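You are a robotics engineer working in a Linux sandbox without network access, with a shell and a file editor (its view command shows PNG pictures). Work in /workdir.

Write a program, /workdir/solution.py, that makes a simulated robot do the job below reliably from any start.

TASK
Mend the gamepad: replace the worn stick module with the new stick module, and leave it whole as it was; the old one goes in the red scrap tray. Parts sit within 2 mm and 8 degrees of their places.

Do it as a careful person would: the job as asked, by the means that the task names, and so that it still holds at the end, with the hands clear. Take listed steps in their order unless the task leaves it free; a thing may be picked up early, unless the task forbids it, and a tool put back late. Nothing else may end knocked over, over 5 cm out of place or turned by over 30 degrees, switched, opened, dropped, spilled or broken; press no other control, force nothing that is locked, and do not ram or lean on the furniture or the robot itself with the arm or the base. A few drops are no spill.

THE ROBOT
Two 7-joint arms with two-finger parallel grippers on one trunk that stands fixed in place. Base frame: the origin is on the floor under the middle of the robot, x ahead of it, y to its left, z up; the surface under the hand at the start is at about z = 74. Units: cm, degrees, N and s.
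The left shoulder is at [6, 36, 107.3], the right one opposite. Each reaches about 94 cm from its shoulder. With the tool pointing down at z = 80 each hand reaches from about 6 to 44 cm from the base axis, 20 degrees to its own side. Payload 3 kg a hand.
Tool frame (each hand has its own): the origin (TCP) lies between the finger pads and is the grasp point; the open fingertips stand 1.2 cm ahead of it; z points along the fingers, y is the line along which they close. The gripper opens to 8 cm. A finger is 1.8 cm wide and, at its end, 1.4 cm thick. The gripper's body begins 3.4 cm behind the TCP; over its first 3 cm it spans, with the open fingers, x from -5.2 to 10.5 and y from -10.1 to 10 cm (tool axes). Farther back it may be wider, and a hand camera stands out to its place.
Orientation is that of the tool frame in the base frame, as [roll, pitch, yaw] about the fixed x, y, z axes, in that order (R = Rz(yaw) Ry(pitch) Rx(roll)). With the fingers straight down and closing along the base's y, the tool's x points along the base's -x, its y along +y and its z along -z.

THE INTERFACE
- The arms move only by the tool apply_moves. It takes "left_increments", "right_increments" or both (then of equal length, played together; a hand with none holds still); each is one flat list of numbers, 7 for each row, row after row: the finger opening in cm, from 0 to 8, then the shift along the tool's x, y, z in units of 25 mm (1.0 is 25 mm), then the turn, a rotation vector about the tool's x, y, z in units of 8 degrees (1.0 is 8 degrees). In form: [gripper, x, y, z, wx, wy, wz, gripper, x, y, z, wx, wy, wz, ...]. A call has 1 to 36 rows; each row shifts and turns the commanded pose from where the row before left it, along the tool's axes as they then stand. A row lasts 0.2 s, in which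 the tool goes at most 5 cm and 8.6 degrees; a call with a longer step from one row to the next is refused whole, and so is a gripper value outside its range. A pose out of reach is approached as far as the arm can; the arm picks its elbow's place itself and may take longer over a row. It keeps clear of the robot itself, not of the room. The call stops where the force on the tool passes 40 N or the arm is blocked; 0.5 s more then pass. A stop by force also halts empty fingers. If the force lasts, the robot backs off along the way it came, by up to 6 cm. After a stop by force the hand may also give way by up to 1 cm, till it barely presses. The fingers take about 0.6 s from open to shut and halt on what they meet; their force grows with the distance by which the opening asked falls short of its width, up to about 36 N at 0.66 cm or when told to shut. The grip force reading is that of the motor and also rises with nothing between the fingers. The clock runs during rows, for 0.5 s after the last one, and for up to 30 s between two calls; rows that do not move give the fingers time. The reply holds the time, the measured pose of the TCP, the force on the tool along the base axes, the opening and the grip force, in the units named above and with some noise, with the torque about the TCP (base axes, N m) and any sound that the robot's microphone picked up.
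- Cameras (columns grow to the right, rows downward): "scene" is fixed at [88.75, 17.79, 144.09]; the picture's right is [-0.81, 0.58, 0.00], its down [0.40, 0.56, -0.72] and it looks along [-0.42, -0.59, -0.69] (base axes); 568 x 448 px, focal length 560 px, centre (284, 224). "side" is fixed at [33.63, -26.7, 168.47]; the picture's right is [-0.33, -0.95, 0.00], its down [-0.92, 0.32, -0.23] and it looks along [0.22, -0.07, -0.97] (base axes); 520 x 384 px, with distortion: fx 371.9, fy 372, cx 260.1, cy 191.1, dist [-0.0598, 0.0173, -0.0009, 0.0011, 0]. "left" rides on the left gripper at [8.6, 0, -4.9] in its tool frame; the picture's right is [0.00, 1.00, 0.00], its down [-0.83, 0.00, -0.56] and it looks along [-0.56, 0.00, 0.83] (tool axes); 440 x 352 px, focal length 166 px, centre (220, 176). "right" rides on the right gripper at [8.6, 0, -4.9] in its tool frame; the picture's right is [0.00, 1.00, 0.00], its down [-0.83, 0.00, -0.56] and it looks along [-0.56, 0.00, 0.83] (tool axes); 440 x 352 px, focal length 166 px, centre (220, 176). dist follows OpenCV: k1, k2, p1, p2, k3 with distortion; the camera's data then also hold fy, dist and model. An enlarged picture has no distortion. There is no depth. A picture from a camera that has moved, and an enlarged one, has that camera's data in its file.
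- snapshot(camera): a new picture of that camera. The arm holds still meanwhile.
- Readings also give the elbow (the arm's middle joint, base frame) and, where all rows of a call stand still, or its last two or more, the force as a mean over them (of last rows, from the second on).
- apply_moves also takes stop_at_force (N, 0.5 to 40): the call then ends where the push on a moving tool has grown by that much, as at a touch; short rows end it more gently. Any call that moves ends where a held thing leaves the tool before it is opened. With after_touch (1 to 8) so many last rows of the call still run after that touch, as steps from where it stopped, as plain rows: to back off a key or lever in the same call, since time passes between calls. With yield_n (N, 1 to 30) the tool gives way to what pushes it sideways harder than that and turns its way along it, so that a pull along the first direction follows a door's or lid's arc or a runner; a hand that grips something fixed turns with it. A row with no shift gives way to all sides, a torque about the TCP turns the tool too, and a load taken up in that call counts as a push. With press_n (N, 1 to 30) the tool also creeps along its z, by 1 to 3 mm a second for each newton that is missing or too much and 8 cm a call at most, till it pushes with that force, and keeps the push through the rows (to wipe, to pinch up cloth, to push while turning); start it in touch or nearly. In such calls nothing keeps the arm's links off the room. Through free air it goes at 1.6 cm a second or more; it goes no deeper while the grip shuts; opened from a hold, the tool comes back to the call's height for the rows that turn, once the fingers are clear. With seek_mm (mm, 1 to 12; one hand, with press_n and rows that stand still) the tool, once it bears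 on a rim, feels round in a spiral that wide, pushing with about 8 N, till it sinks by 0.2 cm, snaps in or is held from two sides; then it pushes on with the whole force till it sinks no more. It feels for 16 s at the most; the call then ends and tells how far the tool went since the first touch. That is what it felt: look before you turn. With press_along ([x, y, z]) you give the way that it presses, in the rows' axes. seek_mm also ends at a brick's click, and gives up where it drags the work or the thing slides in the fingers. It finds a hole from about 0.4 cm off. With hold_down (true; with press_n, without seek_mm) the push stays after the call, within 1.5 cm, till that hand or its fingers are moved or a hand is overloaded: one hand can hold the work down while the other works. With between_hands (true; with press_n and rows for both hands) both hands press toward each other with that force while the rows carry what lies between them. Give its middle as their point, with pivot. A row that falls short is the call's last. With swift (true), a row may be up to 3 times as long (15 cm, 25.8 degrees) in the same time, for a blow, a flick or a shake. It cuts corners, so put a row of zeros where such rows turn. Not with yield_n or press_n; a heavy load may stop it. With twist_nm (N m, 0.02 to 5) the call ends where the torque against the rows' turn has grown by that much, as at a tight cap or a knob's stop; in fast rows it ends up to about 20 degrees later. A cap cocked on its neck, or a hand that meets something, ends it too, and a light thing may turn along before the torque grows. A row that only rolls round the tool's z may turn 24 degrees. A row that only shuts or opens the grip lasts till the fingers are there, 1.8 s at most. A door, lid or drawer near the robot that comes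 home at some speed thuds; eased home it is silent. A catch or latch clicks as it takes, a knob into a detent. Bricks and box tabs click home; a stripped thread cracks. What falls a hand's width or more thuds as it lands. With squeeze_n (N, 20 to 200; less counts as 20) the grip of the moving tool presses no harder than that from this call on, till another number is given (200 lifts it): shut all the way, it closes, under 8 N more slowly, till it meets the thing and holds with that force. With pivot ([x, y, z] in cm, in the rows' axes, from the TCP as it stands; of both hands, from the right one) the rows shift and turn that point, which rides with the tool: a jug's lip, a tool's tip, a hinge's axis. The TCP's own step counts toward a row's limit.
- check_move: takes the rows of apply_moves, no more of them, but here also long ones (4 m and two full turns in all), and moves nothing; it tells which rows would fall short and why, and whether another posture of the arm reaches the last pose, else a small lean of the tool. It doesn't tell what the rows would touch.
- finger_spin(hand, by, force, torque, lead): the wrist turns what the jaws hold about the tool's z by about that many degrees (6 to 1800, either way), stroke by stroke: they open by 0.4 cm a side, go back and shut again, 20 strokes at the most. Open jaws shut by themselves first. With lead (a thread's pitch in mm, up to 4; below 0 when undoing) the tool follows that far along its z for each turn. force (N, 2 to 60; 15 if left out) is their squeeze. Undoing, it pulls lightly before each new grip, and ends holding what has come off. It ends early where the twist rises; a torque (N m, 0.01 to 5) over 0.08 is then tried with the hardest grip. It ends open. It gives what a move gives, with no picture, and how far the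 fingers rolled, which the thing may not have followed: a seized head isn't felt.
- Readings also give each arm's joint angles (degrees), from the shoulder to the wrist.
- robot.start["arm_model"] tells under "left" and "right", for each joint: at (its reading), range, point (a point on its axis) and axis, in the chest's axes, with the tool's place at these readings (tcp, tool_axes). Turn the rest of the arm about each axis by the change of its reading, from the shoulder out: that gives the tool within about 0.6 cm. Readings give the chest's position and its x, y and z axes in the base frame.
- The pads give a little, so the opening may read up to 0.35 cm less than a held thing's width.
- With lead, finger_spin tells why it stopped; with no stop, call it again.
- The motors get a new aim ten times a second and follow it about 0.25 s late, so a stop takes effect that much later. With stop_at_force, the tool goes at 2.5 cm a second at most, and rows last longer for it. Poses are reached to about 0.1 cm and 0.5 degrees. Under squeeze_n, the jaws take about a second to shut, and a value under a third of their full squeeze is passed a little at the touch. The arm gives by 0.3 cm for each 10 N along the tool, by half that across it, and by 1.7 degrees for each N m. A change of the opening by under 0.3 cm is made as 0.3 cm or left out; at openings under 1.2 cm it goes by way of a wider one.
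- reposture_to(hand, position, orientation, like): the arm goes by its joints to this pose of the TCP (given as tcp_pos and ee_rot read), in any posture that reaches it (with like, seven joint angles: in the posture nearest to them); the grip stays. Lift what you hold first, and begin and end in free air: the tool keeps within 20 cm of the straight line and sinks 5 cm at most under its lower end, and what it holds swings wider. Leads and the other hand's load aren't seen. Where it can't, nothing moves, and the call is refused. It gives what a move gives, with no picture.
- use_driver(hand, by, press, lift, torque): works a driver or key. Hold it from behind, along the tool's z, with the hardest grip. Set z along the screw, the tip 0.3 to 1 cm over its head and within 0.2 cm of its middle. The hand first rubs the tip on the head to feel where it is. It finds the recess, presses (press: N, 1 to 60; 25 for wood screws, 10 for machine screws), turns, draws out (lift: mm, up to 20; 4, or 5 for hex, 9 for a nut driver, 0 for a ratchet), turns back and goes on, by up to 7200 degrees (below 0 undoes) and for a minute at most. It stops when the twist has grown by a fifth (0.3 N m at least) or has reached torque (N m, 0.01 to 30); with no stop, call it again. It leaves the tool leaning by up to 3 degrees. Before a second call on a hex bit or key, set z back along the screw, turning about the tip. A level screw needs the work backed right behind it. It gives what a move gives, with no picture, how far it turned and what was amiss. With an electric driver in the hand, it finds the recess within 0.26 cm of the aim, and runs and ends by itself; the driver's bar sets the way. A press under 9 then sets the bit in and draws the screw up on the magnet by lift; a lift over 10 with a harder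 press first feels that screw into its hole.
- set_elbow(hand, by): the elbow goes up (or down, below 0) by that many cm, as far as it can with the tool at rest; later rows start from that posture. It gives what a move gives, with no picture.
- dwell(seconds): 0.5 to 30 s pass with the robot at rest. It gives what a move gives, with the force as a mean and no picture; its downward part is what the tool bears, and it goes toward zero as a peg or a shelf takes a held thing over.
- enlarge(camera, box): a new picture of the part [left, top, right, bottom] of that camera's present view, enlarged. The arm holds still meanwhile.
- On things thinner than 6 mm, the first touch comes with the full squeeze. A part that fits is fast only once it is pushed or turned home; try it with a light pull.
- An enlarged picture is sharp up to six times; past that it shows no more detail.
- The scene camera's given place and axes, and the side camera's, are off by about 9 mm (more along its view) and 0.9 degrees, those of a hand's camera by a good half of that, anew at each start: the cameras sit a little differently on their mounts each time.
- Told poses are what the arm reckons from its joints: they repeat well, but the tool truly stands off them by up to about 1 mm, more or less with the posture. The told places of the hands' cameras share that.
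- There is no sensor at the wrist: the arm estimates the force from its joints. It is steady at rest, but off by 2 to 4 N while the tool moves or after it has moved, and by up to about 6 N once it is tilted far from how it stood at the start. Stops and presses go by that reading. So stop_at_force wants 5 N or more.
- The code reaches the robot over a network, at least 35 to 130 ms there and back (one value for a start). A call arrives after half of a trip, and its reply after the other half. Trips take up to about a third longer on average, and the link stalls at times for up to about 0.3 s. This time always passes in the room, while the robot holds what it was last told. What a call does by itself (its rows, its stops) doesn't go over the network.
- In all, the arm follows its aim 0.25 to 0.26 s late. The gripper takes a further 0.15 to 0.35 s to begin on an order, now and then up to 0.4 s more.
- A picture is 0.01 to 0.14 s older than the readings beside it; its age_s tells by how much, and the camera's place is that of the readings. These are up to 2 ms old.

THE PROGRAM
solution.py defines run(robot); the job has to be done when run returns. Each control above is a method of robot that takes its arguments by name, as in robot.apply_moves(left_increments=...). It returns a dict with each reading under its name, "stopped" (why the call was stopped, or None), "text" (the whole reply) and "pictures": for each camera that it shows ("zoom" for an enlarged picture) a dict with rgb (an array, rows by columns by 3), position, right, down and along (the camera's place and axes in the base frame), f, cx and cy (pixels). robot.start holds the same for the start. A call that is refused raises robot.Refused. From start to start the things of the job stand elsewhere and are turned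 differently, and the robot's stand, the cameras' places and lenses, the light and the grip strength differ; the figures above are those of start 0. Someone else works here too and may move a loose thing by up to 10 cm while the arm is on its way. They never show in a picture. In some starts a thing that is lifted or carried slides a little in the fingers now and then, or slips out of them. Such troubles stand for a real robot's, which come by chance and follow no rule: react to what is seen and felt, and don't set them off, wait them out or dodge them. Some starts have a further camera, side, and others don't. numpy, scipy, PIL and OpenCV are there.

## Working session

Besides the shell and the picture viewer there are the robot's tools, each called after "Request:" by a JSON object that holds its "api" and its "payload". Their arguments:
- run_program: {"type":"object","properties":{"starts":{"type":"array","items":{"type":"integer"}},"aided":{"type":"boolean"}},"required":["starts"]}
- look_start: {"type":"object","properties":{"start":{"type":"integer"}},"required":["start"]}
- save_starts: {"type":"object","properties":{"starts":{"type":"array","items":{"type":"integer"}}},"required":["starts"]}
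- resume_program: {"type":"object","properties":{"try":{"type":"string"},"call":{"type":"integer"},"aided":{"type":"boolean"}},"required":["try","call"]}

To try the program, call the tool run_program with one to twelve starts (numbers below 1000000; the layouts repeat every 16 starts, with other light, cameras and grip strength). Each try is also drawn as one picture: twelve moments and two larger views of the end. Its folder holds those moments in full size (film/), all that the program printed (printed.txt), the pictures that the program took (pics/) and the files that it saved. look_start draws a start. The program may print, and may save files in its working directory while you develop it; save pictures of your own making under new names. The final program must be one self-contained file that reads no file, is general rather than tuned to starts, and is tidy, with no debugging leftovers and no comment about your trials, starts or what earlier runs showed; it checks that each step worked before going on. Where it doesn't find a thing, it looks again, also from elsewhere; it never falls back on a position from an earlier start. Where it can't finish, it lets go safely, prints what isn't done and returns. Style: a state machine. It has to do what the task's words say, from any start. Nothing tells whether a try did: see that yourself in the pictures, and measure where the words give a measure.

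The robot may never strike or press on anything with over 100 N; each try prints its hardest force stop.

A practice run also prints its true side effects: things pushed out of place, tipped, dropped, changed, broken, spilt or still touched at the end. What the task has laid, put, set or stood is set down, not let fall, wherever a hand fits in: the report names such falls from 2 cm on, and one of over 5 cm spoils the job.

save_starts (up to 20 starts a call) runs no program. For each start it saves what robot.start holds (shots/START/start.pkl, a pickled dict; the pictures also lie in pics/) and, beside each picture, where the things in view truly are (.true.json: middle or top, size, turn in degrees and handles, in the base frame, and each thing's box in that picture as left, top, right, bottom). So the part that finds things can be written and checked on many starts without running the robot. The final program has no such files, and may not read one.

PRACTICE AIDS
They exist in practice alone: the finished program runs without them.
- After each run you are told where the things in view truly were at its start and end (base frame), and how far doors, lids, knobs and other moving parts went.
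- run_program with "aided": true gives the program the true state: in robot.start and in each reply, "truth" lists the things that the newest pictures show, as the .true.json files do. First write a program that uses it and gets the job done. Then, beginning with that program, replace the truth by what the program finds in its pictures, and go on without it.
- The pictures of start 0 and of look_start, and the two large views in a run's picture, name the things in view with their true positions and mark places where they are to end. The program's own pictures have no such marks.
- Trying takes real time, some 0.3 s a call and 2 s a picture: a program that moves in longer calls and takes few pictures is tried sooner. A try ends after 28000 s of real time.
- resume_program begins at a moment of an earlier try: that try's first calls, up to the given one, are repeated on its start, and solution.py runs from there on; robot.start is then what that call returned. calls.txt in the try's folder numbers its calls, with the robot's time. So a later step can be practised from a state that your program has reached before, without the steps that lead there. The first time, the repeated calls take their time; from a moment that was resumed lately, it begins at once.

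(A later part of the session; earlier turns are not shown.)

Request:
{"api": "run_program", "payload": {"starts": [5003,5005,5007,5009,15011,15013,15015,15017,25026,25028,25031,25033], "aided": true}}

```text
start 5003: the program ran to its end; ended at 795 s after 571 calls; force stops 0; side effects: none; picture: runs/124_start5003/film.png
truly, at the start (base frame, cm): gamepad shell middle [62.6, -32.9, 75.9], turned -39.0 degrees; stick module middle [65.4, -15.4, 76.0], turned -74.0 degrees; faceplate middle [63.9, -31.4, 76.8], turned -39.0 degrees; thumb cap middle [61.9, -30.8, 78.1], turned -39.0 degrees; thumb cap middle [64.8, -33.3, 78.1], turned -39.0 degrees; direction disc middle [60.6, -27.8, 77.7], turned -39.0 degrees; red scrap tray top [53.2, -14.4, 74.4], turned 83.0 degrees; blue plug middle [57.4, 2.6, 74.6], turned -90.0 degrees; blue plug middle [57.4, 7.4, 74.6], turned -90.0 degrees; orange plug middle [57.4, 13.6, 74.5], turned -90.0 degrees; pink parts holder middle [65.4, -15.4, 74.5], turned -74.0 degrees; blue lead middle [46.2, 5.0, 74.3]; red scrap tray middle [53.2, -14.4, 75.0], turned -97.0 degrees; orange plug middle [57.4, 18.4, 74.5], turned -90.0 degrees; orange lead middle [46.2, 16.0, 74.3]; green plug middle [57.7, 24.6, 74.6], turned -90.0 degrees
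truly, at the end (base frame, cm): gamepad shell middle [62.5, -32.7, 75.9], turned -39.0 degrees; stick module middle [61.7, -30.7, 76.8], turned -39.0 degrees; faceplate middle [63.8, -31.2, 76.8], turned -39.0 degrees; thumb cap middle [61.7, -30.7, 78.1], turned -39.0 degrees; thumb cap middle [64.7, -33.1, 78.1], turned -39.0 degrees; direction disc middle [60.5, -27.7, 77.7], turned -40.0 degrees; worn stick module middle [53.1, -14.4, 75.8], turned -92.0 degrees; red scrap tray top [53.2, -14.4, 74.4], turned 83.0 degrees; pink parts holder middle [65.4, -15.4, 74.5], turned -74.0 degrees; red scrap tray middle [53.2, -14.4, 75.0], turned -97.0 degrees; gamepad leaflet middle [90.0, -23.4, 87.3], turned -96.0 degrees; green lead middle [46.2, 27.0, 74.3]; lens brush middle [47.0, 49.0, 78.4], turned -90.0 degrees; orange lead middle [46.2, 16.0, 74.3]; small spray bottle middle [54.0, 49.5, 79.3], turned -90.0 degrees; green plug middle [57.7, 29.4, 74.6], turned -90.0 degrees
end; elbow gap 17; cpu 33

start 5005: the program ran to its end; ended at 801 s after 549 calls; force stops 0; side effects: none; picture: runs/124_start5005/film.png
truly, at the start (base frame, cm): gamepad shell middle [42.2, -33.7, 75.9], turned -98.0 degrees; stick module middle [44.3, -15.0, 76.0], turned -115.0 degrees; faceplate middle [44.2, -34.0, 76.8], turned -98.0 degrees; thumb cap middle [43.6, -32.0, 78.1], turned -98.0 degrees; thumb cap middle [43.1, -35.8, 78.1], turned -98.0 degrees; direction disc middle [45.4, -29.3, 77.7], turned -98.0 degrees; red scrap tray top [57.4, -23.0, 74.4], turned 83.0 degrees; pink parts holder middle [44.3, -15.0, 74.5], turned -115.0 degrees; blue plug middle [47.4, 2.6, 74.6], turned -90.0 degrees; blue plug middle [47.4, 7.4, 74.6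], turned -90.0 degrees; blue lead middle [36.2, 5.0, 74.3]; red scrap tray middle [57.4, -23.0, 75.0], turned -97.0 degrees; orange plug middle [47.4, 13.6, 74.5], turned -90.0 degrees; orange plug middle [47.4, 18.4, 74.5], turned -90.0 degrees; orange lead middle [36.2, 16.0, 74.3]; gamepad leaflet middle [77.9, -26.6, 87.3], turned -94.0 degrees
truly, at the end (base frame, cm): gamepad shell middle [41.8, -33.8, 75.9], turned -98.0 degrees; stick module middle [43.2, -32.1, 76.8], turned -98.0 degrees; faceplate middle [43.8, -34.1, 76.8], turned -98.0 degrees; thumb cap middle [43.2, -32.1, 78.1], turned -97.0 degrees; thumb cap middle [42.7, -35.8, 78.1], turned -98.0 degrees; direction disc middle [45.1, -29.4, 77.7], turned -98.0 degrees; worn stick module middle [57.5, -23.0, 75.8], turned -99.0 degrees; red scrap tray top [57.4, -23.0, 74.4], turned 83.0 degrees; red scrap tray middle [57.4, -23.0, 75.0], turned -97.0 degrees; pink parts holder middle [44.3, -15.0, 74.5], turned -115.0 degrees; green lead middle [36.2, 27.0, 74.3]; lens brush middle [37.0, 49.0, 78.4], turned -90.0 degrees; orange lead middle [36.2, 16.0, 74.3]; green plug middle [47.7, 29.4, 74.6], turned -90.0 degrees; green plug middle [47.7, 24.6, 74.6], turned -90.0 degrees; small spray bottle middle [44.0, 49.5, 79.3], turned -90.0 degrees
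end; elbow gap 16; cpu 31

start 5007: the program ran to its end; ended at 796 s after 580 calls; force stops 0; side effects: none; picture: runs/124_start5007/film.png
truly, at the start (base frame, cm): gamepad shell middle [51.7, -30.6, 75.9], turned -117.0 degrees; stick module middle [57.0, -14.7, 76.0], turned -91.0 degrees; faceplate middle [53.4, -31.5, 76.8], turned -117.0 degrees; thumb cap middle [53.5, -29.4, 78.1], turned -117.0 degrees; thumb cap middle [51.7, -32.7, 78.1], turned -117.0 degrees; direction disc middle [56.2, -27.5, 77.7], turned -117.0 degrees; red scrap tray top [45.0, -9.5, 74.4], turned 90.0 degrees; wiring chart middle [79.4, 21.5, 92.8], turned -90.0 degrees; pink parts holder middle [57.0, -14.7, 74.5], turned -91.0 degrees; blue plug middle [47.4, 2.6, 74.6], turned -90.0 degrees; blue plug middle [47.4, 7.4, 74.6], turned -90.0 degrees; orange plug middle [47.4, 13.6, 74.5], turned -90.0 degrees; red scrap tray middle [45.0, -9.5, 75.0], turned -90.0 degrees; orange plug middle [47.4, 18.4, 74.5], turned -90.0 degrees; gamepad leaflet middle [81.3, -29.8, 87.3], turned -93.0 degrees; green plug middle [47.7, 24.6, 74.6], turned -90.0 degrees
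truly, at the end (base frame, cm): gamepad shell middle [51.7, -30.6, 75.9], turned -119.0 degrees; stick module middle [53.6, -29.4, 76.8], turned -118.0 degrees; faceplate middle [53.5, -31.5, 76.8], turned -119.0 degrees; thumb cap middle [53.6, -29.4, 78.1], turned -119.0 degrees; thumb cap middle [51.8, -32.8, 78.1], turned -119.0 degrees; direction disc middle [56.3, -27.6, 77.7], turned -119.0 degrees; worn stick module middle [45.0, -9.5, 75.8], turned -123.0 degrees; red scrap tray top [45.0, -9.5, 74.4], turned 90.0 degrees; pink parts holder middle [57.0, -14.7, 74.5], turned -91.0 degrees; gamepad leaflet middle [81.3, -29.8, 87.3], turned -93.0 degrees; green lead middle [36.2, 27.0, 74.3]; red scrap tray middle [45.0, -9.5, 75.0], turned -90.0 degrees; lens brush middle [37.0, 49.0, 78.4], turned -90.0 degrees; orange lead middle [36.2, 16.0, 74.3]; green plug middle [47.7, 29.4, 74.6], turned -90.0 degrees; green plug middle [47.7, 24.6, 74.6], turned -90.0 degrees
end; elbow gap 13; cpu 34

start 5009: the program ran to its end; ended at 822 s after 609 calls; force stops 0; side effects: none; picture: runs/124_start5009/film.png
truly, at the start (base frame, cm): gamepad shell middle [57.9, -29.5, 75.9], turned -93.0 degrees; stick module middle [74.2, -14.2, 76.0], turned -85.0 degrees; faceplate middle [59.9, -29.6, 76.8], turned -93.0 degrees; thumb cap middle [59.1, -27.7, 78.1], turned -93.0 degrees; thumb cap middle [58.9, -31.4, 78.1], turned -93.0 degrees; direction disc middle [60.8, -24.8, 77.7], turned -93.0 degrees; red scrap tray top [55.0, -9.5, 74.4], turned 90.0 degrees; blue lead middle [46.2, 5.0, 74.3]; blue plug middle [57.4, 2.6, 74.6], turned -90.0 degrees; blue plug middle [57.4, 7.4, 74.6], turned -90.0 degrees; orange lead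 middle [46.2, 16.0, 74.3]; orange plug middle [57.4, 13.6, 74.5], turned -90.0 degrees; red scrap tray middle [55.0, -9.5, 75.0], turned -90.0 degrees; orange plug middle [57.4, 18.4, 74.5], turned -90.0 degrees; green plug middle [57.7, 24.6, 74.6], turned -90.0 degrees; green lead middle [46.2, 27.0, 74.3]
truly, at the end (base frame, cm): gamepad shell middle [57.7, -29.1, 75.9], turned -93.0 degrees; stick module middle [58.8, -27.3, 76.8], turned -93.0 degrees; faceplate middle [59.7, -29.2, 76.8], turned -93.0 degrees; thumb cap middle [58.8, -27.3, 78.1], turned -92.0 degrees; thumb cap middle [58.7, -31.1, 78.1], turned -92.0 degrees; direction disc middle [60.5, -24.5, 77.7], turned -92.0 degrees; worn stick module middle [55.1, -9.4, 75.8], turned -123.0 degrees; red scrap tray top [55.0, -9.5, 74.4], turned 90.0 degrees; red scrap tray middle [55.0, -9.5, 75.0], turned -90.0 degrees; pink parts holder middle [74.2, -14.2, 74.5], turned -85.0 degrees; gamepad leaflet middle [90.8, -28.9, 87.3], turned -98.0 degrees; green lead middle [46.2, 27.0, 74.3]; lens brush middle [47.0, 49.0, 78.4], turned -90.0 degrees; orange lead middle [46.2, 16.0, 74.3]; blue plug middle [57.4, 2.6, 74.6], turned -90.0 degrees; small spray bottle middle [54.0, 49.5, 79.3], turned -90.0 degrees
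#472 take_up: the left cap has been moved
end; elbow gap 18; cpu 34

start 15011: the program ran to its end; ended at 929 s after 621 calls; force stops 0; side effects: none; picture: runs/124_start15011/film.png
truly, at the start (base frame, cm): gamepad shell middle [67.4, -40.4, 75.9], turned -100.0 degrees; stick module middle [71.1, -18.0, 76.0], turned -96.0 degrees; faceplate middle [69.4, -40.7, 76.8], turned -100.0 degrees; thumb cap middle [68.8, -38.7, 78.1], turned -100.0 degrees; thumb cap middle [68.2, -42.4, 78.1], turned -100.0 degrees; direction disc middle [70.8, -36.1, 77.7], turned -100.0 degrees; red scrap tray top [59.5, -19.1, 74.4], turned -149.0 degrees; red scrap tray middle [59.5, -19.1, 75.0], turned 31.0 degrees; blue plug middle [62.4, -2.4, 74.6], turned -90.0 degrees; blue lead middle [51.2, 0.0, 74.3]; blue plug middle [62.4, 2.4, 74.6], turned -90.0 degrees; pink parts holder middle [71.1, -18.0, 74.5], turned -96.0 degrees; orange plug middle [62.4, 8.6, 74.5], turned -90.0 degrees; orange lead middle [51.2, 11.0, 74.3]; orange plug middle [62.4, 13.4, 74.5], turned -90.0 degrees; green plug middle [62.7, 19.6, 74.6], turned -90.0 degrees
truly, at the end (base frame, cm): gamepad shell middle [67.3, -40.3, 75.9], turned -100.0 degrees; stick module middle [68.7, -38.7, 76.8], turned -100.0 degrees; faceplate middle [69.2, -40.7, 76.8], turned -100.0 degrees; thumb cap middle [68.7, -38.7, 78.1], turned -100.0 degrees; thumb cap middle [68.0, -42.4, 78.1], turned -100.0 degrees; direction disc middle [70.7, -36.1, 77.7], turned -101.0 degrees; worn stick module middle [59.5, -18.9, 75.8], turned -99.0 degrees; red scrap tray top [59.5, -19.1, 74.4], turned -149.0 degrees; gamepad leaflet middle [87.5, -35.8, 87.3], turned -91.0 degrees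; pink parts holder middle [71.1, -18.0, 74.5], turned -96.0 degrees; red scrap tray middle [59.5, -19.1, 75.0], turned 31.0 degrees; lens brush middle [52.0, 44.0, 78.4], turned -90.0 degrees; green lead middle [51.2, 22.0, 74.3]; small spray bottle middle [59.0, 44.5, 79.3], turned -90.0 degrees; orange lead middle [51.2, 11.0, 74.3]
end; elbow gap 21; cpu 34

start 15013: the program ran to its end; ended at 1132 s after 828 calls; force stops 0; side effects: none; picture: runs/124_start15013/film.png
truly, at the start (base frame, cm): gamepad shell middle [68.8, -41.3, 75.9], turned -117.0 degrees; stick module middle [77.6, -25.7, 76.0], turned -71.0 degrees; faceplate middle [70.6, -42.3, 76.8], turned -117.0 degrees; thumb cap middle [70.6, -40.1, 78.1], turned -117.0 degrees; thumb cap middle [68.9, -43.5, 78.1], turned -117.0 degrees; direction disc middle [73.3, -38.2, 77.7], turned -117.0 degrees; red scrap tray top [56.0, -24.2, 74.4], turned 54.0 degrees; blue plug middle [62.4, -2.4, 74.6], turned -90.0 degrees; blue plug middle [62.4, 2.4, 74.6], turned -90.0 degrees; blue lead middle [51.2, 0.0, 74.3]; orange plug middle [62.4, 8.6, 74.5], turned -90.0 degrees; orange lead middle [51.2, 11.0, 74.3]; orange plug middle [62.4, 13.4, 74.5], turned -90.0 degrees; red scrap tray middle [56.0, -24.2, 75.0], turned -126.0 degrees; green plug middle [62.7, 19.6, 74.6], turned -90.0 degrees; green lead middle [51.2, 22.0, 74.3]
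truly, at the end (base frame, cm): gamepad shell middle [69.2, -41.7, 75.9], turned -117.0 degrees; stick module middle [71.1, -40.5, 76.8], turned -117.0 degrees; faceplate middle [71.0, -42.6, 76.8], turned -118.0 degrees; thumb cap middle [71.1, -40.5, 78.1], turned -118.0 degrees; thumb cap middle [69.3, -43.9, 78.1], turned -17.0 degrees; direction disc middle [73.8, -38.6, 77.7], turned -118.0 degrees; worn stick module middle [55.9, -24.2, 75.8], turned -93.0 degrees; red scrap tray top [56.0, -24.2, 74.4], turned 54.0 degrees; gamepad leaflet middle [95.2, -33.9, 87.3], turned -98.0 degrees; pink parts holder middle [77.6, -25.7, 74.5], turned -71.0 degrees; red scrap tray middle [56.0, -24.2, 75.0], turned -126.0 degrees; green lead middle [51.2, 22.0, 74.3]; small spray bottle middle [59.0, 44.5, 79.3], turned -90.0 degrees; orange lead middle [51.2, 11.0, 74.3]
#112 park: the right cap has slipped
#112 LOST right cap (45.71 -27.65 79.56 y-91.7 t0.1) pad (51.06 -40.75 74.01 y-91.7 t0.0)
#765 return_pad: something lies under the gamepad
end; elbow gap 19; cpu 50

start 15015: the program ran to its end; ended at 821 s after 603 calls; force stops 0; side effects: none; picture: runs/124_start15015/film.png
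truly, at the start (base frame, cm): gamepad shell middle [60.2, -38.6, 75.9], turned -46.0 degrees; stick module middle [66.5, -18.1, 76.0], turned -96.0 degrees; faceplate middle [61.7, -37.2, 76.8], turned -46.0 degrees; thumb cap middle [59.7, -36.4, 78.1], turned -46.0 degrees; thumb cap middle [62.3, -39.2, 78.1], turned -46.0 degrees; direction disc middle [58.8, -33.3, 77.7], turned -46.0 degrees; red scrap tray top [57.4, -15.4, 74.4], turned 92.0 degrees; blue lead middle [46.2, -5.0, 74.3]; blue plug middle [57.5, -7.4, 74.6], turned -90.0 degrees; blue plug middle [57.4, -2.6, 74.6], turned -90.0 degrees; red scrap tray middle [57.4, -15.4, 75.0], turned -88.0 degrees; orange lead middle [46.2, 6.0, 74.3]; orange plug middle [57.4, 3.6, 74.5], turned -90.0 degrees; orange plug middle [57.4, 8.4, 74.5], turned -90.0 degrees; pink parts holder middle [66.5, -18.1, 74.5], turned -96.0 degrees; green plug middle [57.7, 14.6, 74.6], turned -90.0 degrees
truly, at the end (base frame, cm): gamepad shell middle [59.8, -38.5, 75.9], turned -46.0 degrees; stick module middle [59.3, -36.4, 76.8], turned -46.0 degrees; faceplate middle [61.3, -37.1, 76.8], turned -46.0 degrees; thumb cap middle [59.3, -36.4, 78.1], turned -46.0 degrees; thumb cap middle [61.9, -39.1, 78.1], turned -46.0 degrees; direction disc middle [58.4, -33.2, 77.7], turned -46.0 degrees; worn stick module middle [57.3, -15.3, 75.8], turned -153.0 degrees; red scrap tray top [57.4, -15.4, 74.4], turned 92.0 degrees; gamepad leaflet middle [87.6, -38.3, 87.3], turned -97.0 degrees; pink parts holder middle [66.5, -18.1, 74.5], turned -96.0 degrees; red scrap tray middle [57.4, -15.4, 75.0], turned -88.0 degrees; lens brush middle [47.0, 39.0, 78.4], turned -90.0 degrees; small spray bottle middle [54.0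, 39.5, 79.3], turned -90.0 degrees; green lead middle [46.2, 17.0, 74.3]; blue plug middle [57.5, -7.4, 74.6], turned -90.0 degrees; blue plug middle [57.4, -2.6, 74.6], turned -90.0 degrees
end; elbow gap 25; cpu 37

start 15017: the program ran to its end; ended at 951 s after 697 calls; force stops 0; side effects: none; picture: runs/124_start15017/film.png
truly, at the start (base frame, cm): gamepad shell middle [53.7, -44.4, 75.9], turned -80.0 degrees; stick module middle [63.0, -28.7, 76.0], turned -98.0 degrees; faceplate middle [55.6, -44.0, 76.8], turned -80.0 degrees; thumb cap middle [54.4, -42.3, 78.1], turned -80.0 degrees; thumb cap middle [55.1, -46.0, 78.1], turned -80.0 degrees; direction disc middle [55.4, -39.2, 77.7], turned -80.0 degrees; red scrap tray top [48.2, -21.3, 74.4], turned -87.0 degrees; blue plug middle [47.5, -7.4, 74.6], turned -90.0 degrees; blue plug middle [47.4, -2.6, 74.6], turned -90.0 degrees; red scrap tray middle [48.2, -21.3, 75.0], turned 93.0 degrees; orange plug middle [47.4, 3.6, 74.5], turned -90.0 degrees; pink parts holder middle [63.0, -28.7, 74.5], turned -98.0 degrees; wiring chart middle [79.4, 11.5, 92.8], turned -90.0 degrees; blue lead middle [36.2, -5.0, 74.3]; orange plug middle [47.4, 8.4, 74.5], turned -90.0 degrees; gamepad leaflet middle [79.5, -37.0, 87.3], turned -91.0 degrees
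truly, at the end (base frame, cm): gamepad shell middle [53.9, -44.9, 75.9], turned -81.0 degrees; stick module middle [54.6, -42.9, 76.8], turned -80.0 degrees; faceplate middle [55.8, -44.6, 76.8], turned -81.0 degrees; thumb cap middle [54.6, -42.9, 78.1], turned -81.0 degrees; thumb cap middle [55.2, -46.6, 78.1], turned -81.0 degrees; direction disc middle [55.7, -39.8, 77.7], turned -83.0 degrees; worn stick module middle [48.1, -21.3, 75.8], turned -122.0 degrees; red scrap tray top [48.2, -21.3, 74.4], turned -87.0 degrees; gamepad leaflet middle [79.5, -37.0, 87.3], turned -91.0 degrees; pink parts holder middle [63.0, -28.7, 74.5], turned -98.0 degrees; lens brush middle [37.0, 39.0, 78.4], turned -90.0 degrees; small spray bottle middle [44.0, 39.5, 79.3], turned -90.0 degrees; red scrap tray middle [48.2, -21.3, 75.0], turned 93.0 degrees; green lead middle [36.2, 17.0, 74.3]; green plug middle [47.7, 19.4, 74.6], turned -90.0 degrees; green plug middle [47.7, 14.6, 74.6], turned -90.0 degrees
#453 take_up: the faceplate has slipped
#453 LOST faceplate (35.84 -19.96 75.28 y-47.1 t0.2) pad (51.19 -41.42 74.02 y-92.6 t0.0)
end; elbow gap 21; cpu 45

start 25026: the program ran to its end; ended at 743 s after 542 calls; force stops 0; side effects: none; picture: runs/124_start25026/film.png
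truly, at the start (base frame, cm): gamepad shell middle [60.4, -31.9, 75.9], turned -108.0 degrees; stick module middle [64.2, -17.3, 76.0], turned -109.0 degrees; faceplate middle [62.3, -32.5, 76.8], turned -108.0 degrees; thumb cap middle [62.1, -30.4, 78.1], turned -108.0 degrees; thumb cap middle [60.8, -34.0, 78.1], turned -108.0 degrees; direction disc middle [64.4, -28.1, 77.7], turned -108.0 degrees; red scrap tray top [52.0, -13.0, 74.4], turned 16.0 degrees; blue lead middle [41.2, 5.0, 74.3]; blue plug middle [52.4, 2.6, 74.6], turned -90.0 degrees; red scrap tray middle [52.0, -13.0, 75.0], turned -164.0 degrees; blue plug middle [52.4, 7.4, 74.6], turned -90.0 degrees; orange lead middle [41.2, 16.0, 74.3]; orange plug middle [52.4, 13.6, 74.5], turned -90.0 degrees; orange plug middle [52.4, 18.4, 74.5], turned -90.0 degrees; pink parts holder middle [64.2, -17.3, 74.5], turned -109.0 degrees
truly, at the end (base frame, cm): gamepad shell middle [60.3, -31.7, 75.9], turned -109.0 degrees; stick module middle [61.9, -30.3, 76.8], turned -108.0 degrees; faceplate middle [62.1, -32.4, 76.8], turned -109.0 degrees; thumb cap middle [61.9, -30.3, 78.1], turned -108.0 degrees; thumb cap middle [60.7, -33.9, 78.1], turned -109.0 degrees; direction disc middle [64.2, -28.0, 77.7], turned -109.0 degrees; worn stick module middle [52.0, -12.8, 75.8], turned -109.0 degrees; red scrap tray top [52.0, -13.0, 74.4], turned 16.0 degrees; pink parts holder middle [64.2, -17.3, 74.5], turned -109.0 degrees; gamepad leaflet middle [86.9, -27.4, 87.3], turned -94.0 degrees; red scrap tray middle [52.0, -13.0, 75.0], turned -164.0 degrees; green lead middle [41.2, 27.0, 74.3]; lens brush middle [42.0, 49.0, 78.4], turned -90.0 degrees; orange lead middle [41.2, 16.0, 74.3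]; small spray bottle middle [49.0, 49.5, 79.3], turned -90.0 degrees; green plug middle [52.7, 29.4, 74.6], turned -90.0 degrees
end; elbow gap 17; cpu 29

start 25028: the program ran to its end; ended at 784 s after 571 calls; force stops 0; side effects: none; picture: runs/124_start25028/film.png
truly, at the start (base frame, cm): gamepad shell middle [49.1, -36.5, 75.9], turned -90.0 degrees; stick module middle [55.1, -14.4, 76.0], turned -103.0 degrees; faceplate middle [51.1, -36.5, 76.8], turned -90.0 degrees; thumb cap middle [50.2, -34.6, 78.1], turned -90.0 degrees; thumb cap middle [50.2, -38.4, 78.1], turned -90.0 degrees; direction disc middle [51.7, -31.7, 77.7], turned -90.0 degrees; red scrap tray top [45.0, -9.5, 74.4], turned 90.0 degrees; blue plug middle [47.4, 2.6, 74.6], turned -90.0 degrees; pink parts holder middle [55.1, -14.4, 74.5], turned -103.0 degrees; red scrap tray middle [45.0, -9.5, 75.0], turned -90.0 degrees; blue plug middle [47.4, 7.4, 74.6], turned -90.0 degrees; orange plug middle [47.4, 13.6, 74.5], turned -90.0 degrees; wiring chart middle [79.4, 21.5, 92.8], turned -90.0 degrees; blue lead middle [36.2, 5.0, 74.3]; orange plug middle [47.4, 18.4, 74.5], turned -90.0 degrees; orange lead middle [36.2, 16.0, 74.3]
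truly, at the end (base frame, cm): gamepad shell middle [48.8, -36.4, 75.9], turned -90.0 degrees; stick module middle [49.9, -34.5, 76.8], turned -90.0 degrees; faceplate middle [50.8, -36.4, 76.8], turned -90.0 degrees; thumb cap middle [49.9, -34.5, 78.1], turned -99.0 degrees; thumb cap middle [49.9, -38.3, 78.1], turned -90.0 degrees; direction disc middle [51.4, -31.6, 77.7], turned -90.0 degrees; worn stick module middle [45.0, -9.5, 75.8], turned -120.0 degrees; red scrap tray top [45.0, -9.5, 74.4], turned 90.0 degrees; green lead middle [36.2, 27.0, 74.3]; pink parts holder middle [55.1, -14.4, 74.5], turned -103.0 degrees; lens brush middle [37.0, 49.0, 78.4], turned -90.0 degrees; gamepad leaflet middle [82.1, -28.2, 87.3], turned -97.0 degrees; orange lead middle [36.2, 16.0, 74.3]; green plug middle [47.7, 29.4, 74.6], turned -90.0 degrees; green plug middle [47.7, 24.6, 74.6], turned -90.0 degrees; small spray bottle middle [44.0, 49.5, 79.3], turned -90.0 degrees
#460 take_up: the left cap has been moved
end; elbow gap 16; cpu 32

start 25031: the program ran to its end; ended at 841 s after 614 calls; force stops 0; side effects: none; picture: runs/124_start25031/film.png
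truly, at the start (base frame, cm): gamepad shell middle [60.2, -38.6, 75.9], turned -46.0 degrees; stick module middle [66.5, -18.1, 76.0], turned -96.0 degrees; faceplate middle [61.7, -37.2, 76.8], turned -46.0 degrees; thumb cap middle [59.7, -36.4, 78.1], turned -46.0 degrees; thumb cap middle [62.3, -39.2, 78.1], turned -46.0 degrees; direction disc middle [58.8, -33.3, 77.7], turned -46.0 degrees; red scrap tray top [57.4, -15.4, 74.4], turned 92.0 degrees; blue lead middle [46.2, -5.0, 74.3]; blue plug middle [57.5, -7.4, 74.6], turned -90.0 degrees; blue plug middle [57.4, -2.6, 74.6], turned -90.0 degrees; orange lead middle [46.2, 6.0, 74.3]; orange plug middle [57.4, 3.6, 74.5], turned -90.0 degrees; red scrap tray middle [57.4, -15.4, 75.0], turned -88.0 degrees; orange plug middle [57.4, 8.4, 74.5], turned -90.0 degrees; green plug middle [57.7, 14.6, 74.6], turned -90.0 degrees; pink parts holder middle [66.5, -18.1, 74.5], turned -96.0 degrees
truly, at the end (base frame, cm): gamepad shell middle [60.4, -38.7, 75.9], turned -47.0 degrees; stick module middle [59.9, -36.6, 76.8], turned -46.0 degrees; faceplate middle [61.9, -37.4, 76.8], turned -47.0 degrees; thumb cap middle [59.9, -36.6, 78.1], turned -48.0 degrees; thumb cap middle [62.5, -39.4, 78.1], turned -47.0 degrees; direction disc middle [59.1, -33.5, 77.7], turned -47.0 degrees; worn stick module middle [57.2, -15.3, 75.8], turned -153.0 degrees; red scrap tray top [57.4, -15.4, 74.4], turned 92.0 degrees; gamepad leaflet middle [87.6, -38.3, 87.3], turned -97.0 degrees; pink parts holder middle [66.5, -18.1, 74.5], turned -96.0 degrees; red scrap tray middle [57.4, -15.4, 75.0], turned -88.0 degrees; lens brush middle [47.0, 39.0, 78.4], turned -90.0 degrees; small spray bottle middle [54.0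, 39.5, 79.3], turned -90.0 degrees; green lead middle [46.2, 17.0, 74.3]; blue plug middle [57.5, -7.4, 74.6], turned -90.0 degrees; blue plug middle [57.4, -2.6, 74.6], turned -90.0 degrees
end; elbow gap 24; cpu 37

start 25033: the program ran to its end; ended at 986 s after 704 calls; force stops 0; side effects: none; picture: runs/124_start25033/film.png
truly, at the start (base frame, cm): gamepad shell middle [53.7, -44.4, 75.9], turned -80.0 degrees; stick module middle [63.0, -28.7, 76.0], turned -98.0 degrees; faceplate middle [55.6, -44.0, 76.8], turned -80.0 degrees; thumb cap middle [54.4, -42.3, 78.1], turned -80.0 degrees; thumb cap middle [55.1, -46.0, 78.1], turned -80.0 degrees; direction disc middle [55.4, -39.2, 77.7], turned -80.0 degrees; red scrap tray top [48.2, -21.3, 74.4], turned -87.0 degrees; blue plug middle [47.4, -2.6, 74.6], turned -90.0 degrees; orange plug middle [47.4, 3.6, 74.5], turned -90.0 degrees; blue plug middle [47.5, -7.4, 74.6], turned -90.0 degrees; orange plug middle [47.4, 8.4, 74.5], turned -90.0 degrees; blue lead middle [36.2, -5.0, 74.3]; orange lead middle [36.2, 6.0, 74.3]; green plug middle [47.7, 14.6, 74.6], turned -90.0 degrees; wiring chart middle [79.4, 11.5, 92.8], turned -90.0 degrees; green plug middle [47.7, 19.4, 74.6], turned -90.0 degrees
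truly, at the end (base frame, cm): gamepad shell middle [53.8, -44.5, 75.9], turned -81.0 degrees; stick module middle [54.6, -42.4, 76.8], turned -82.0 degrees; faceplate middle [55.8, -44.1, 76.8], turned -81.0 degrees; thumb cap middle [54.6, -42.4, 78.1], turned -80.0 degrees; thumb cap middle [55.2, -46.2, 78.1], turned -81.0 degrees; direction disc middle [55.6, -39.3, 77.7], turned -81.0 degrees; worn stick module middle [48.3, -21.2, 75.8], turned -123.0 degrees; red scrap tray top [48.2, -21.3, 74.4], turned -87.0 degrees; gamepad leaflet middle [79.5, -37.0, 87.3], turned -91.0 degrees; pink parts holder middle [63.0, -28.7, 74.5], turned -98.0 degrees; small spray bottle middle [44.0, 39.5, 79.3], turned -90.0 degrees; red scrap tray middle [48.2, -21.3, 75.0], turned 93.0 degrees; green lead middle [36.2, 17.0, 74.3]; green plug middle [47.7, 19.4, 74.6], turned -90.0 degrees; green plug middle [47.7, 14.6, 74.6], turned -90.0 degrees; orange lead middle [36.2, 6.0, 74.3]
#155 take_off: the left cap did not come off
end; elbow gap 25; cpu 43
```

```bash
cd /workdir; ls; cat dev/build.sh; wc -l dev/src/*.py; grep -n -i "gap\|elbow" runs/124_start5007/log.txt | head -40
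```

```text
dev
pics
runs
shots
solution.py
start0
#!/bin/bash
# build.sh [verbosity|final] [checkpoint] [experiment file]
cd /workdir; cat dev/src/[0-9]*.py > solution.py
if [ "$1" != final ]; then echo "MOST_TROUBLES=${MT:-8}; VERBOSE=${1:-1}; RESUME='${2:+/workdir/$2}'; CKPT=${CKPT:-1}; FAULT=${FAULT:-0}" >> solution.py; cat dev/debug.py $3 >> solution.py; fi
python -c "import ast;ast.parse(open('solution.py').read())"
  316 dev/src/1_models.py
  304 dev/src/2_vision.py
   86 dev/src/3_room.py
  182 dev/src/4_hands.py
  335 dev/src/5_bench.py
  584 dev/src/6_job.py
 1807 total
```

```bash
cd /workdir; ls runs/124_start5007; head -30 runs/124_start5007/printed.txt; head -20 runs/124_start5007/log.txt; grep -n -i "gap" dev/debug.py
```

```text
calls.txt
ck_025.pkl
ck_060.pkl
ck_070.pkl
ck_096.pkl
ck_103.pkl
ck_121.pkl
ck_131.pkl
ck_139.pkl
ck_157.pkl
ck_167.pkl
ck_173.pkl
ck_205.pkl
ck_215.pkl
ck_223.pkl
ck_255.pkl
ck_264.pkl
ck_275.pkl
ck_282.pkl
ck_288.pkl
ck_319.pkl
ck_341.pkl
ck_349.pkl
ck_363.pkl
ck_386.pkl
ck_393.pkl
ck_405.pkl
ck_426.pkl
ck_433.pkl
ck_448.pkl
ck_462.pkl
ck_468.pkl
ck_479.pkl
ck_493.pkl
ck_500.pkl
ck_512.pkl
ck_530.pkl
ck_539.pkl
ck_559.pkl
ck_567.pkl
ck_579.pkl
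f001_gamepad.jpg
f002_gamepad.jpg
f003_gamepad.jpg
f004_gamepad.jpg
f005_gamepad.jpg
f006_gamepad.jpg
f007_gamepad.jpg
f008_gamepad.jpg
f009_gamepad.jpg
f010_right_cap.jpg
f011_right_cap.jpg
f012_gamepad.jpg
f013_left_cap.jpg
f014_left_cap.jpg
f015_gamepad.jpg
f016_direction_disc.jpg
f017_direction_disc.jpg
f018_gamepad.jpg
f019_faceplate.jpg
f020_faceplate.jpg
f021_faceplate.jpg
f022_faceplate.jpg
f023_faceplate.jpg
f024_faceplate.jpg
f025_gamepad.jpg
f026_gamepad.jpg
f027_scrap_tray.jpg
f028_scrap_tray.jpg
f029_holder.jpg
f030_gamepad.jpg
f031_new_module.jpg
f032_new_module.jpg
f033_gamepad.jpg
f034_faceplate.jpg
f035_gamepad.jpg
f036_faceplate.jpg
f037_gamepad.jpg
f038_direction_disc.jpg
f039_gamepad.jpg
f040_direction_disc.jpg
f041_gamepad.jpg
f042_left_cap.jpg
f043_gamepad.jpg
f044_left_cap.jpg
f045_gamepad.jpg
f046_right_cap.jpg
f047_gamepad.jpg
f048_right_cap.jpg
f049_gamepad.jpg
f050_gamepad.jpg
f051_gamepad.jpg
f052_scrap_tray.jpg
f053_gamepad.jpg
film
film.png
log.txt
pics
printed.txt
solution.py
end; elbow gap 13; cpu 34
> survey  #5 t8 elb 99
> feel_table  #15 t18 elb 99
   #24 r [42.48, -26.01, 75.23] [179.9, 0.0, -179.8] F [0.6, 1.6, 1.4] w 2.02 E [ 24 -31 134]  {} stopped in row 13 (right hand): TOUCH
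> calibrate  #25 t38 elb 17
   f1 fit gamepad (54.05 -30.98 74.03 y-116.3 t0.0) d [0.26 0.17 0.  ] [ 0.   0.  -2.3] facep 1.00 direc 1.00 gamep 0.92 left  1.00 right 1.00 all 0.99 T[-0.6 -0.5  1. ] y-117.0 t0 [ 0.02  0.18 -1.1   0.02 -0.17 -0.13]
   f2 fit gamepad (53.63 -31.63 74.03 y-116.6 t0.0) d [ 0.77 -0.08  0.  ] [ 0.   0.  -0.3] facep 1.00 direc 0.96 gamep 0.74 left  1.00 right 1.00 all 0.96 T[-0.1  0.1  1. ] y-117.0 t0 [-0.73  0.02 -1.31  0.25 -0.14  0.23]
   f3 fit gamepad (53.42 -31.48 74.03 y-117.3 t0.0) d [-0.03 -0.26  0.  ] [ 0.   0.  -0.7] facep 1.00 direc 0.96 gamep 0.84 left  1.00 right 0.99 all 0.97 T[ 0.1 -0.   1. ] y-117.0 t0 [-0.51 -0.07 -1.36  0.21 -0.56  0.85]
   f4 fit gamepad (53.43 -31.48 74.03 y-117.3 t0.0) d [-0.01  0.01  0.  ] [0. 0. 0.] facep 1.00 direc 0.97 gamep 0.84 left  0.99 right 1.00 all 0.97 T[ 0.1 -0.   1. ] y-117.0 t0 [-0.56 -0.13 -1.41  0.04 -0.49  0.89]
   f5 fit gamepad (53.42 -31.48 74.03 y-117.3 t0.0) d [-0. -0.  0.] [ 0.  0. -0.] facep 1.00 direc 0.97 gamep 0.87 left  0.99 right 1.00 all 0.98 T[ 0.1 -0.   1. ] y-117.0 t0 [-0.57 -0.12 -1.4   0.07 -0.48  0.9 ]
   f6 fit gamepad (53.42 -31.48 74.03 y-117.3 t0.0) d [-0. -0.  0.] [ 0.  0. -0.] facep 1.00 direc 0.97 gamep 0.89 left  1.00 right 1.00 all 0.98 T[ 0.1 -0.   1. ] y-117.0 t0 [-0.57 -0.11 -1.4   0.08 -0.48  0.91]
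> take_stock  #60 t80 elb 13
> move_pad right cap #70 t95 elb 13
   f7 fit gamepad (53.41 -31.47 74.03 y-117.3 t0.0) d [ 0.   -0.02  0.  ] [ 0.  0. -0.] facep 1.00 direc 1.00 gamep 0.50 left  0.95 right 0.98 all 0.93 T[ 0.1 -0.1  1. ] y-117.0 t0 
   f8 fit gamepad (53.45 -33.07 74.03 y-92.0 t0.0) d [0.04 0.   0.  ] [0. 0. 0.] facep 1.00 direc 1.00 gamep 0.63 left  1.00 right 0.98 all 0.95 T[0. 0. 1.] y-92.0 t0 
> take_stock right cap #96 t127 elb 13
> take_off right cap #103 t136 elb 13
   f9 fit gamepad (53.44 -33.10 74.03 y-92.0 t0.0) d [ 0.03 -0.01  0.  ] [ 0.  0. -0.] facep 1.00 direc 1.00 gamep 0.66 left  1.00 right 0.96 all 0.94 T[0.1 0.  1. ] y-92.0 t0 
   #118 r [52.45, -35.0, 79.46] [180.0, 0.4, -92.0] F [0.7, -0.5, -0.6] w 1.76 E [ 24 -35 134]  {} heard: pop
> park right cap #121 t160 elb 13
   f10 HAND right cap (52.54 -34.98 79.03 y-92.0 t0.1) d [ 0.01  0.02 -0.  ] [ 0.  0. -0.] right 0.98 all 0.98 T[-0. -0.  0.] y-92.0 t0 
129:    _print('end; elbow gap %.0f; cpu %.0f'%(_S['elbow'],_t.process_time()))
```

```bash
cd /workdir; cat dev/src/4_hands.py
```

```text
# ------------------------------------------------------------------------------------------ hands

TO_TOOL = np.array([-1.0, 1.0, -1.0])
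FINGERTIP = 1.2
GUARD = 7.0
SQUEEZE = 36.0
SWIVEL = {"left": 0.0, "right": -8.0}


class Link:
    """Calls the robot, and keeps its newest readings and the last pop or snap that it heard."""

    def __init__(self, robot):
        self.robot, self.readings, self.sound = robot, dict(robot.start), None
        self.still = False

    def call(self, control, **arguments):
        try:
            reply = getattr(self.robot, control)(**arguments)
        except self.robot.Refused as refusal:
            raise Trouble(f"{control} was refused: {refusal}") from None
        self.readings.update(reply)
        self.still = False
        for line in reply["text"].split("\n"):
            if line.startswith("heard"):
                self.sound = [self.sound, *re.findall("pop|snap", line)][-1]
        return reply

    def picture(self, control, **arguments):
        """A picture of the right hand's camera, taken once the arm has come to rest."""
        if not self.still:
            self.call("dwell", seconds=0.5)
        pictures = self.call(control, camera="right", **arguments)["pictures"]
        self.still = True
        return pictures["zoom" if control == "enlarge" else "right"]


class Hand:
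    def __init__(self, link, side, middle_yaw):
        self.link, self.side, self.middle_yaw = link, side, middle_yaw
        self.shoulder = np.array([6.0, 36.0 if side == "left" else -36.0, 107.3])
        self.opening = min(self.width, 8.0)
        self.riders, self.grasp = [], None

    def reading(self, name):
        return self.link.readings[f"{self.side}_{name}"]

    @property
    def pose(self):
        matrix = pose(*self.reading("tcp_pos"))
        turn = Rotation.from_euler("xyz", self.reading("ee_rot"), degrees=True)
        matrix[:3, :3] = turn.as_matrix() * TO_TOOL
        return matrix

    @property
    def width(self):
        return self.reading("width")

    @property
    def load(self):
        return self.riders[0] if self.riders else None

    def holds(self):
        return abs(self.width - self.grasp.width) < 0.35

    def solids(self):
        return [solid.placed(self.pose) for solid in hand_solids(self.width)]

    def cloud(self):
        """Points of the hand and of its load, in the hand's frame."""
        load = self.load.solids(self.load.seat) if self.load else []
        return underside(hand_solids(self.width) + load)

    def yaw(self, matrix):
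        """A pose's yaw within the one full turn that this hand keeps to."""
        return wrapped(yaw_of(matrix), self.middle_yaw)

    def reaches(self, matrix, spare=0.0):
        """Whether the arm gets there with its joints in range and clear of the wall.

        A sideways lean turns the forearm, the more so the straighter the wrist is. If the wrist is
        bent backward, a slight one swings the elbow out instead.
        """
        ahead, aside, up = apply(matrix, [0.0, 0.0, 20.7]) - self.shoulder
        out, heading = np.hypot(ahead, aside) - 8.8, np.degrees(np.arctan2(aside, ahead))
        stretch = np.hypot(out, up)
        if not 24.0 + spare < stretch < 69.5 - spare or max(matrix[0, 2], -matrix[1, 2]) > 0.45:
            return False
        forearm = 78.0 + np.degrees(np.arctan2(up, out) - np.arccos(6.0 / stretch + stretch / 78.6))
        outward, sideways = np.degrees(np.arcsin(apply(pose(yaw=-heading), matrix[:3, 2])[:2]))
        bend = forearm + outward
        roll = self.yaw(matrix) - heading - np.degrees(np.arctan2(sideways, max(bend, 10.0)))
        return -100.0 < roll < 185.0 and bend > (-10.0 if -16.0 < sideways < -3.0 else -20.0)

    def path(self, start, end, step, turn=7.5):
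        """Evenly spaced poses from start to end."""
        ends = np.array([[*at[:3, 3], self.yaw(at), *turn_between(pose(yaw=yaw_of(at)), at)]
                         for at in (start, end)])
        change = ends[1] - ends[0]
        turning = abs(change[3]) + np.linalg.norm(change[4:])
        count = int(max(apart(start, end) / step, turning / turn)) + 1
        return [pose(*at[:4]) @ twist([0, 0, 0, *at[4:]]) for at in np.linspace(*ends, count + 1)]

    def rows(self, poses):
        return [[self.opening, *(apply(inverse(start), end[:3, 3]) * TO_TOOL / 2.5),
                 *(turn_between(start, end) * TO_TOOL / 8.0)]
                for start, end in zip(poses, poses[1:])]

    def play(self, rows, **options):
        """Runs the rows; returns why they were stopped, if they were."""
        for first in range(0, len(rows), 36):
            numbers = [float(number) for row in rows[first:first + 36] for number in row]
            reply = self.link.call("apply_moves", **{f"{self.side}_increments": numbers}, **options)
            if self.load and not self.holds():
                raise Trouble(f"the {self.load.name} has slipped")
            if reply["stopped"]:
                return reply["stopped"]
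        return None

    def stay(self, count, **options):
        return self.play([[self.opening, 0, 0, 0, 0, 0, 0]] * count, **options)

    def slide(self, goal, step, **options):
        return self.play(self.rows(self.path(self.pose, goal, step)), **options)

    def move(self, goal, step=3.5, **options):
        """A straight move that has to arrive."""
        for _ in range(3):
            stopped = self.slide(goal, step, **options)
            if stopped:
                raise Trouble(f"the {self.side} hand was {stopped}")
            if apart(self.pose, goal) < 0.3 and askew(self.pose, goal) < 1.5:
                return
        raise Trouble(f"the {self.side} hand fell short")

    def swing(self, goal, step=3.5, **options):
        """A move that may turn far: it goes in stages, and the elbow is brought back after each."""
        poses = self.path(self.pose, goal, step, 4.0)
        turned = sum(np.abs(turn_between(*pair)) for pair in zip(poses, poses[1:]))
        for index in np.linspace(0, len(poses) - 1, int(turned @ [1 / 16, 1 / 16, 1 / 60]) + 2)[1:]:
            self.move(poses[round(index)], step, **options)
            self.straighten()

    def straighten(self):
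        """Swings the elbow back to its place; as the hand turns, it drifts toward the wall."""
        joints = np.array(self.reading("joint angles"))
        drift = joints[2] - SWIVEL[self.side] * np.clip(joints[1] / 10.0, -2.0, 1.0)
        if abs(drift) > 7.0:
            joints[[0, 2]] += 1.3 * drift * np.array([np.cos(np.radians(joints[1])), -1.0])
            self.reposture(self.pose, joints.tolist())

    def reposture(self, goal, joints):
        """Goes by the joints to the pose, in the posture that is nearest to the given one."""
        angles = Rotation.from_matrix(goal[:3, :3] * TO_TOOL).as_euler("xyz", degrees=True)
        self.link.call("reposture_to", hand=self.side, position=goal[:3, 3].tolist(),
                       orientation=angles.tolist(), like=joints)

    def settle(self, goal):
        """Corrects the pose until the readings agree closely with the goal."""
        for _ in range(5):
            miss = np.linalg.norm((self.pose - goal)[:2, 3])
            if miss < 0.025 and askew(self.pose, goal) < 0.25:
                return
            self.play(self.rows([self.pose, raised(goal, 0.35), goal]))

    def touch(self, goal, step=0.12):
        """Creeps toward the goal; tells whether something stopped it."""
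        return bool(self.slide(goal, step, stop_at_force=GUARD))

    def down(self):
        """The way straight down, in the tool's axes."""
        return (-self.pose[2, :3] * TO_TOOL).tolist()

    def press(self, force, count, **options):
        return self.stay(count, press_n=force, press_along=self.down(), **options)

    def set_opening(self, opening):
        if abs(opening - self.opening) > 0.05:
            self.opening = opening
            self.stay(7, squeeze_n=SQUEEZE)
```

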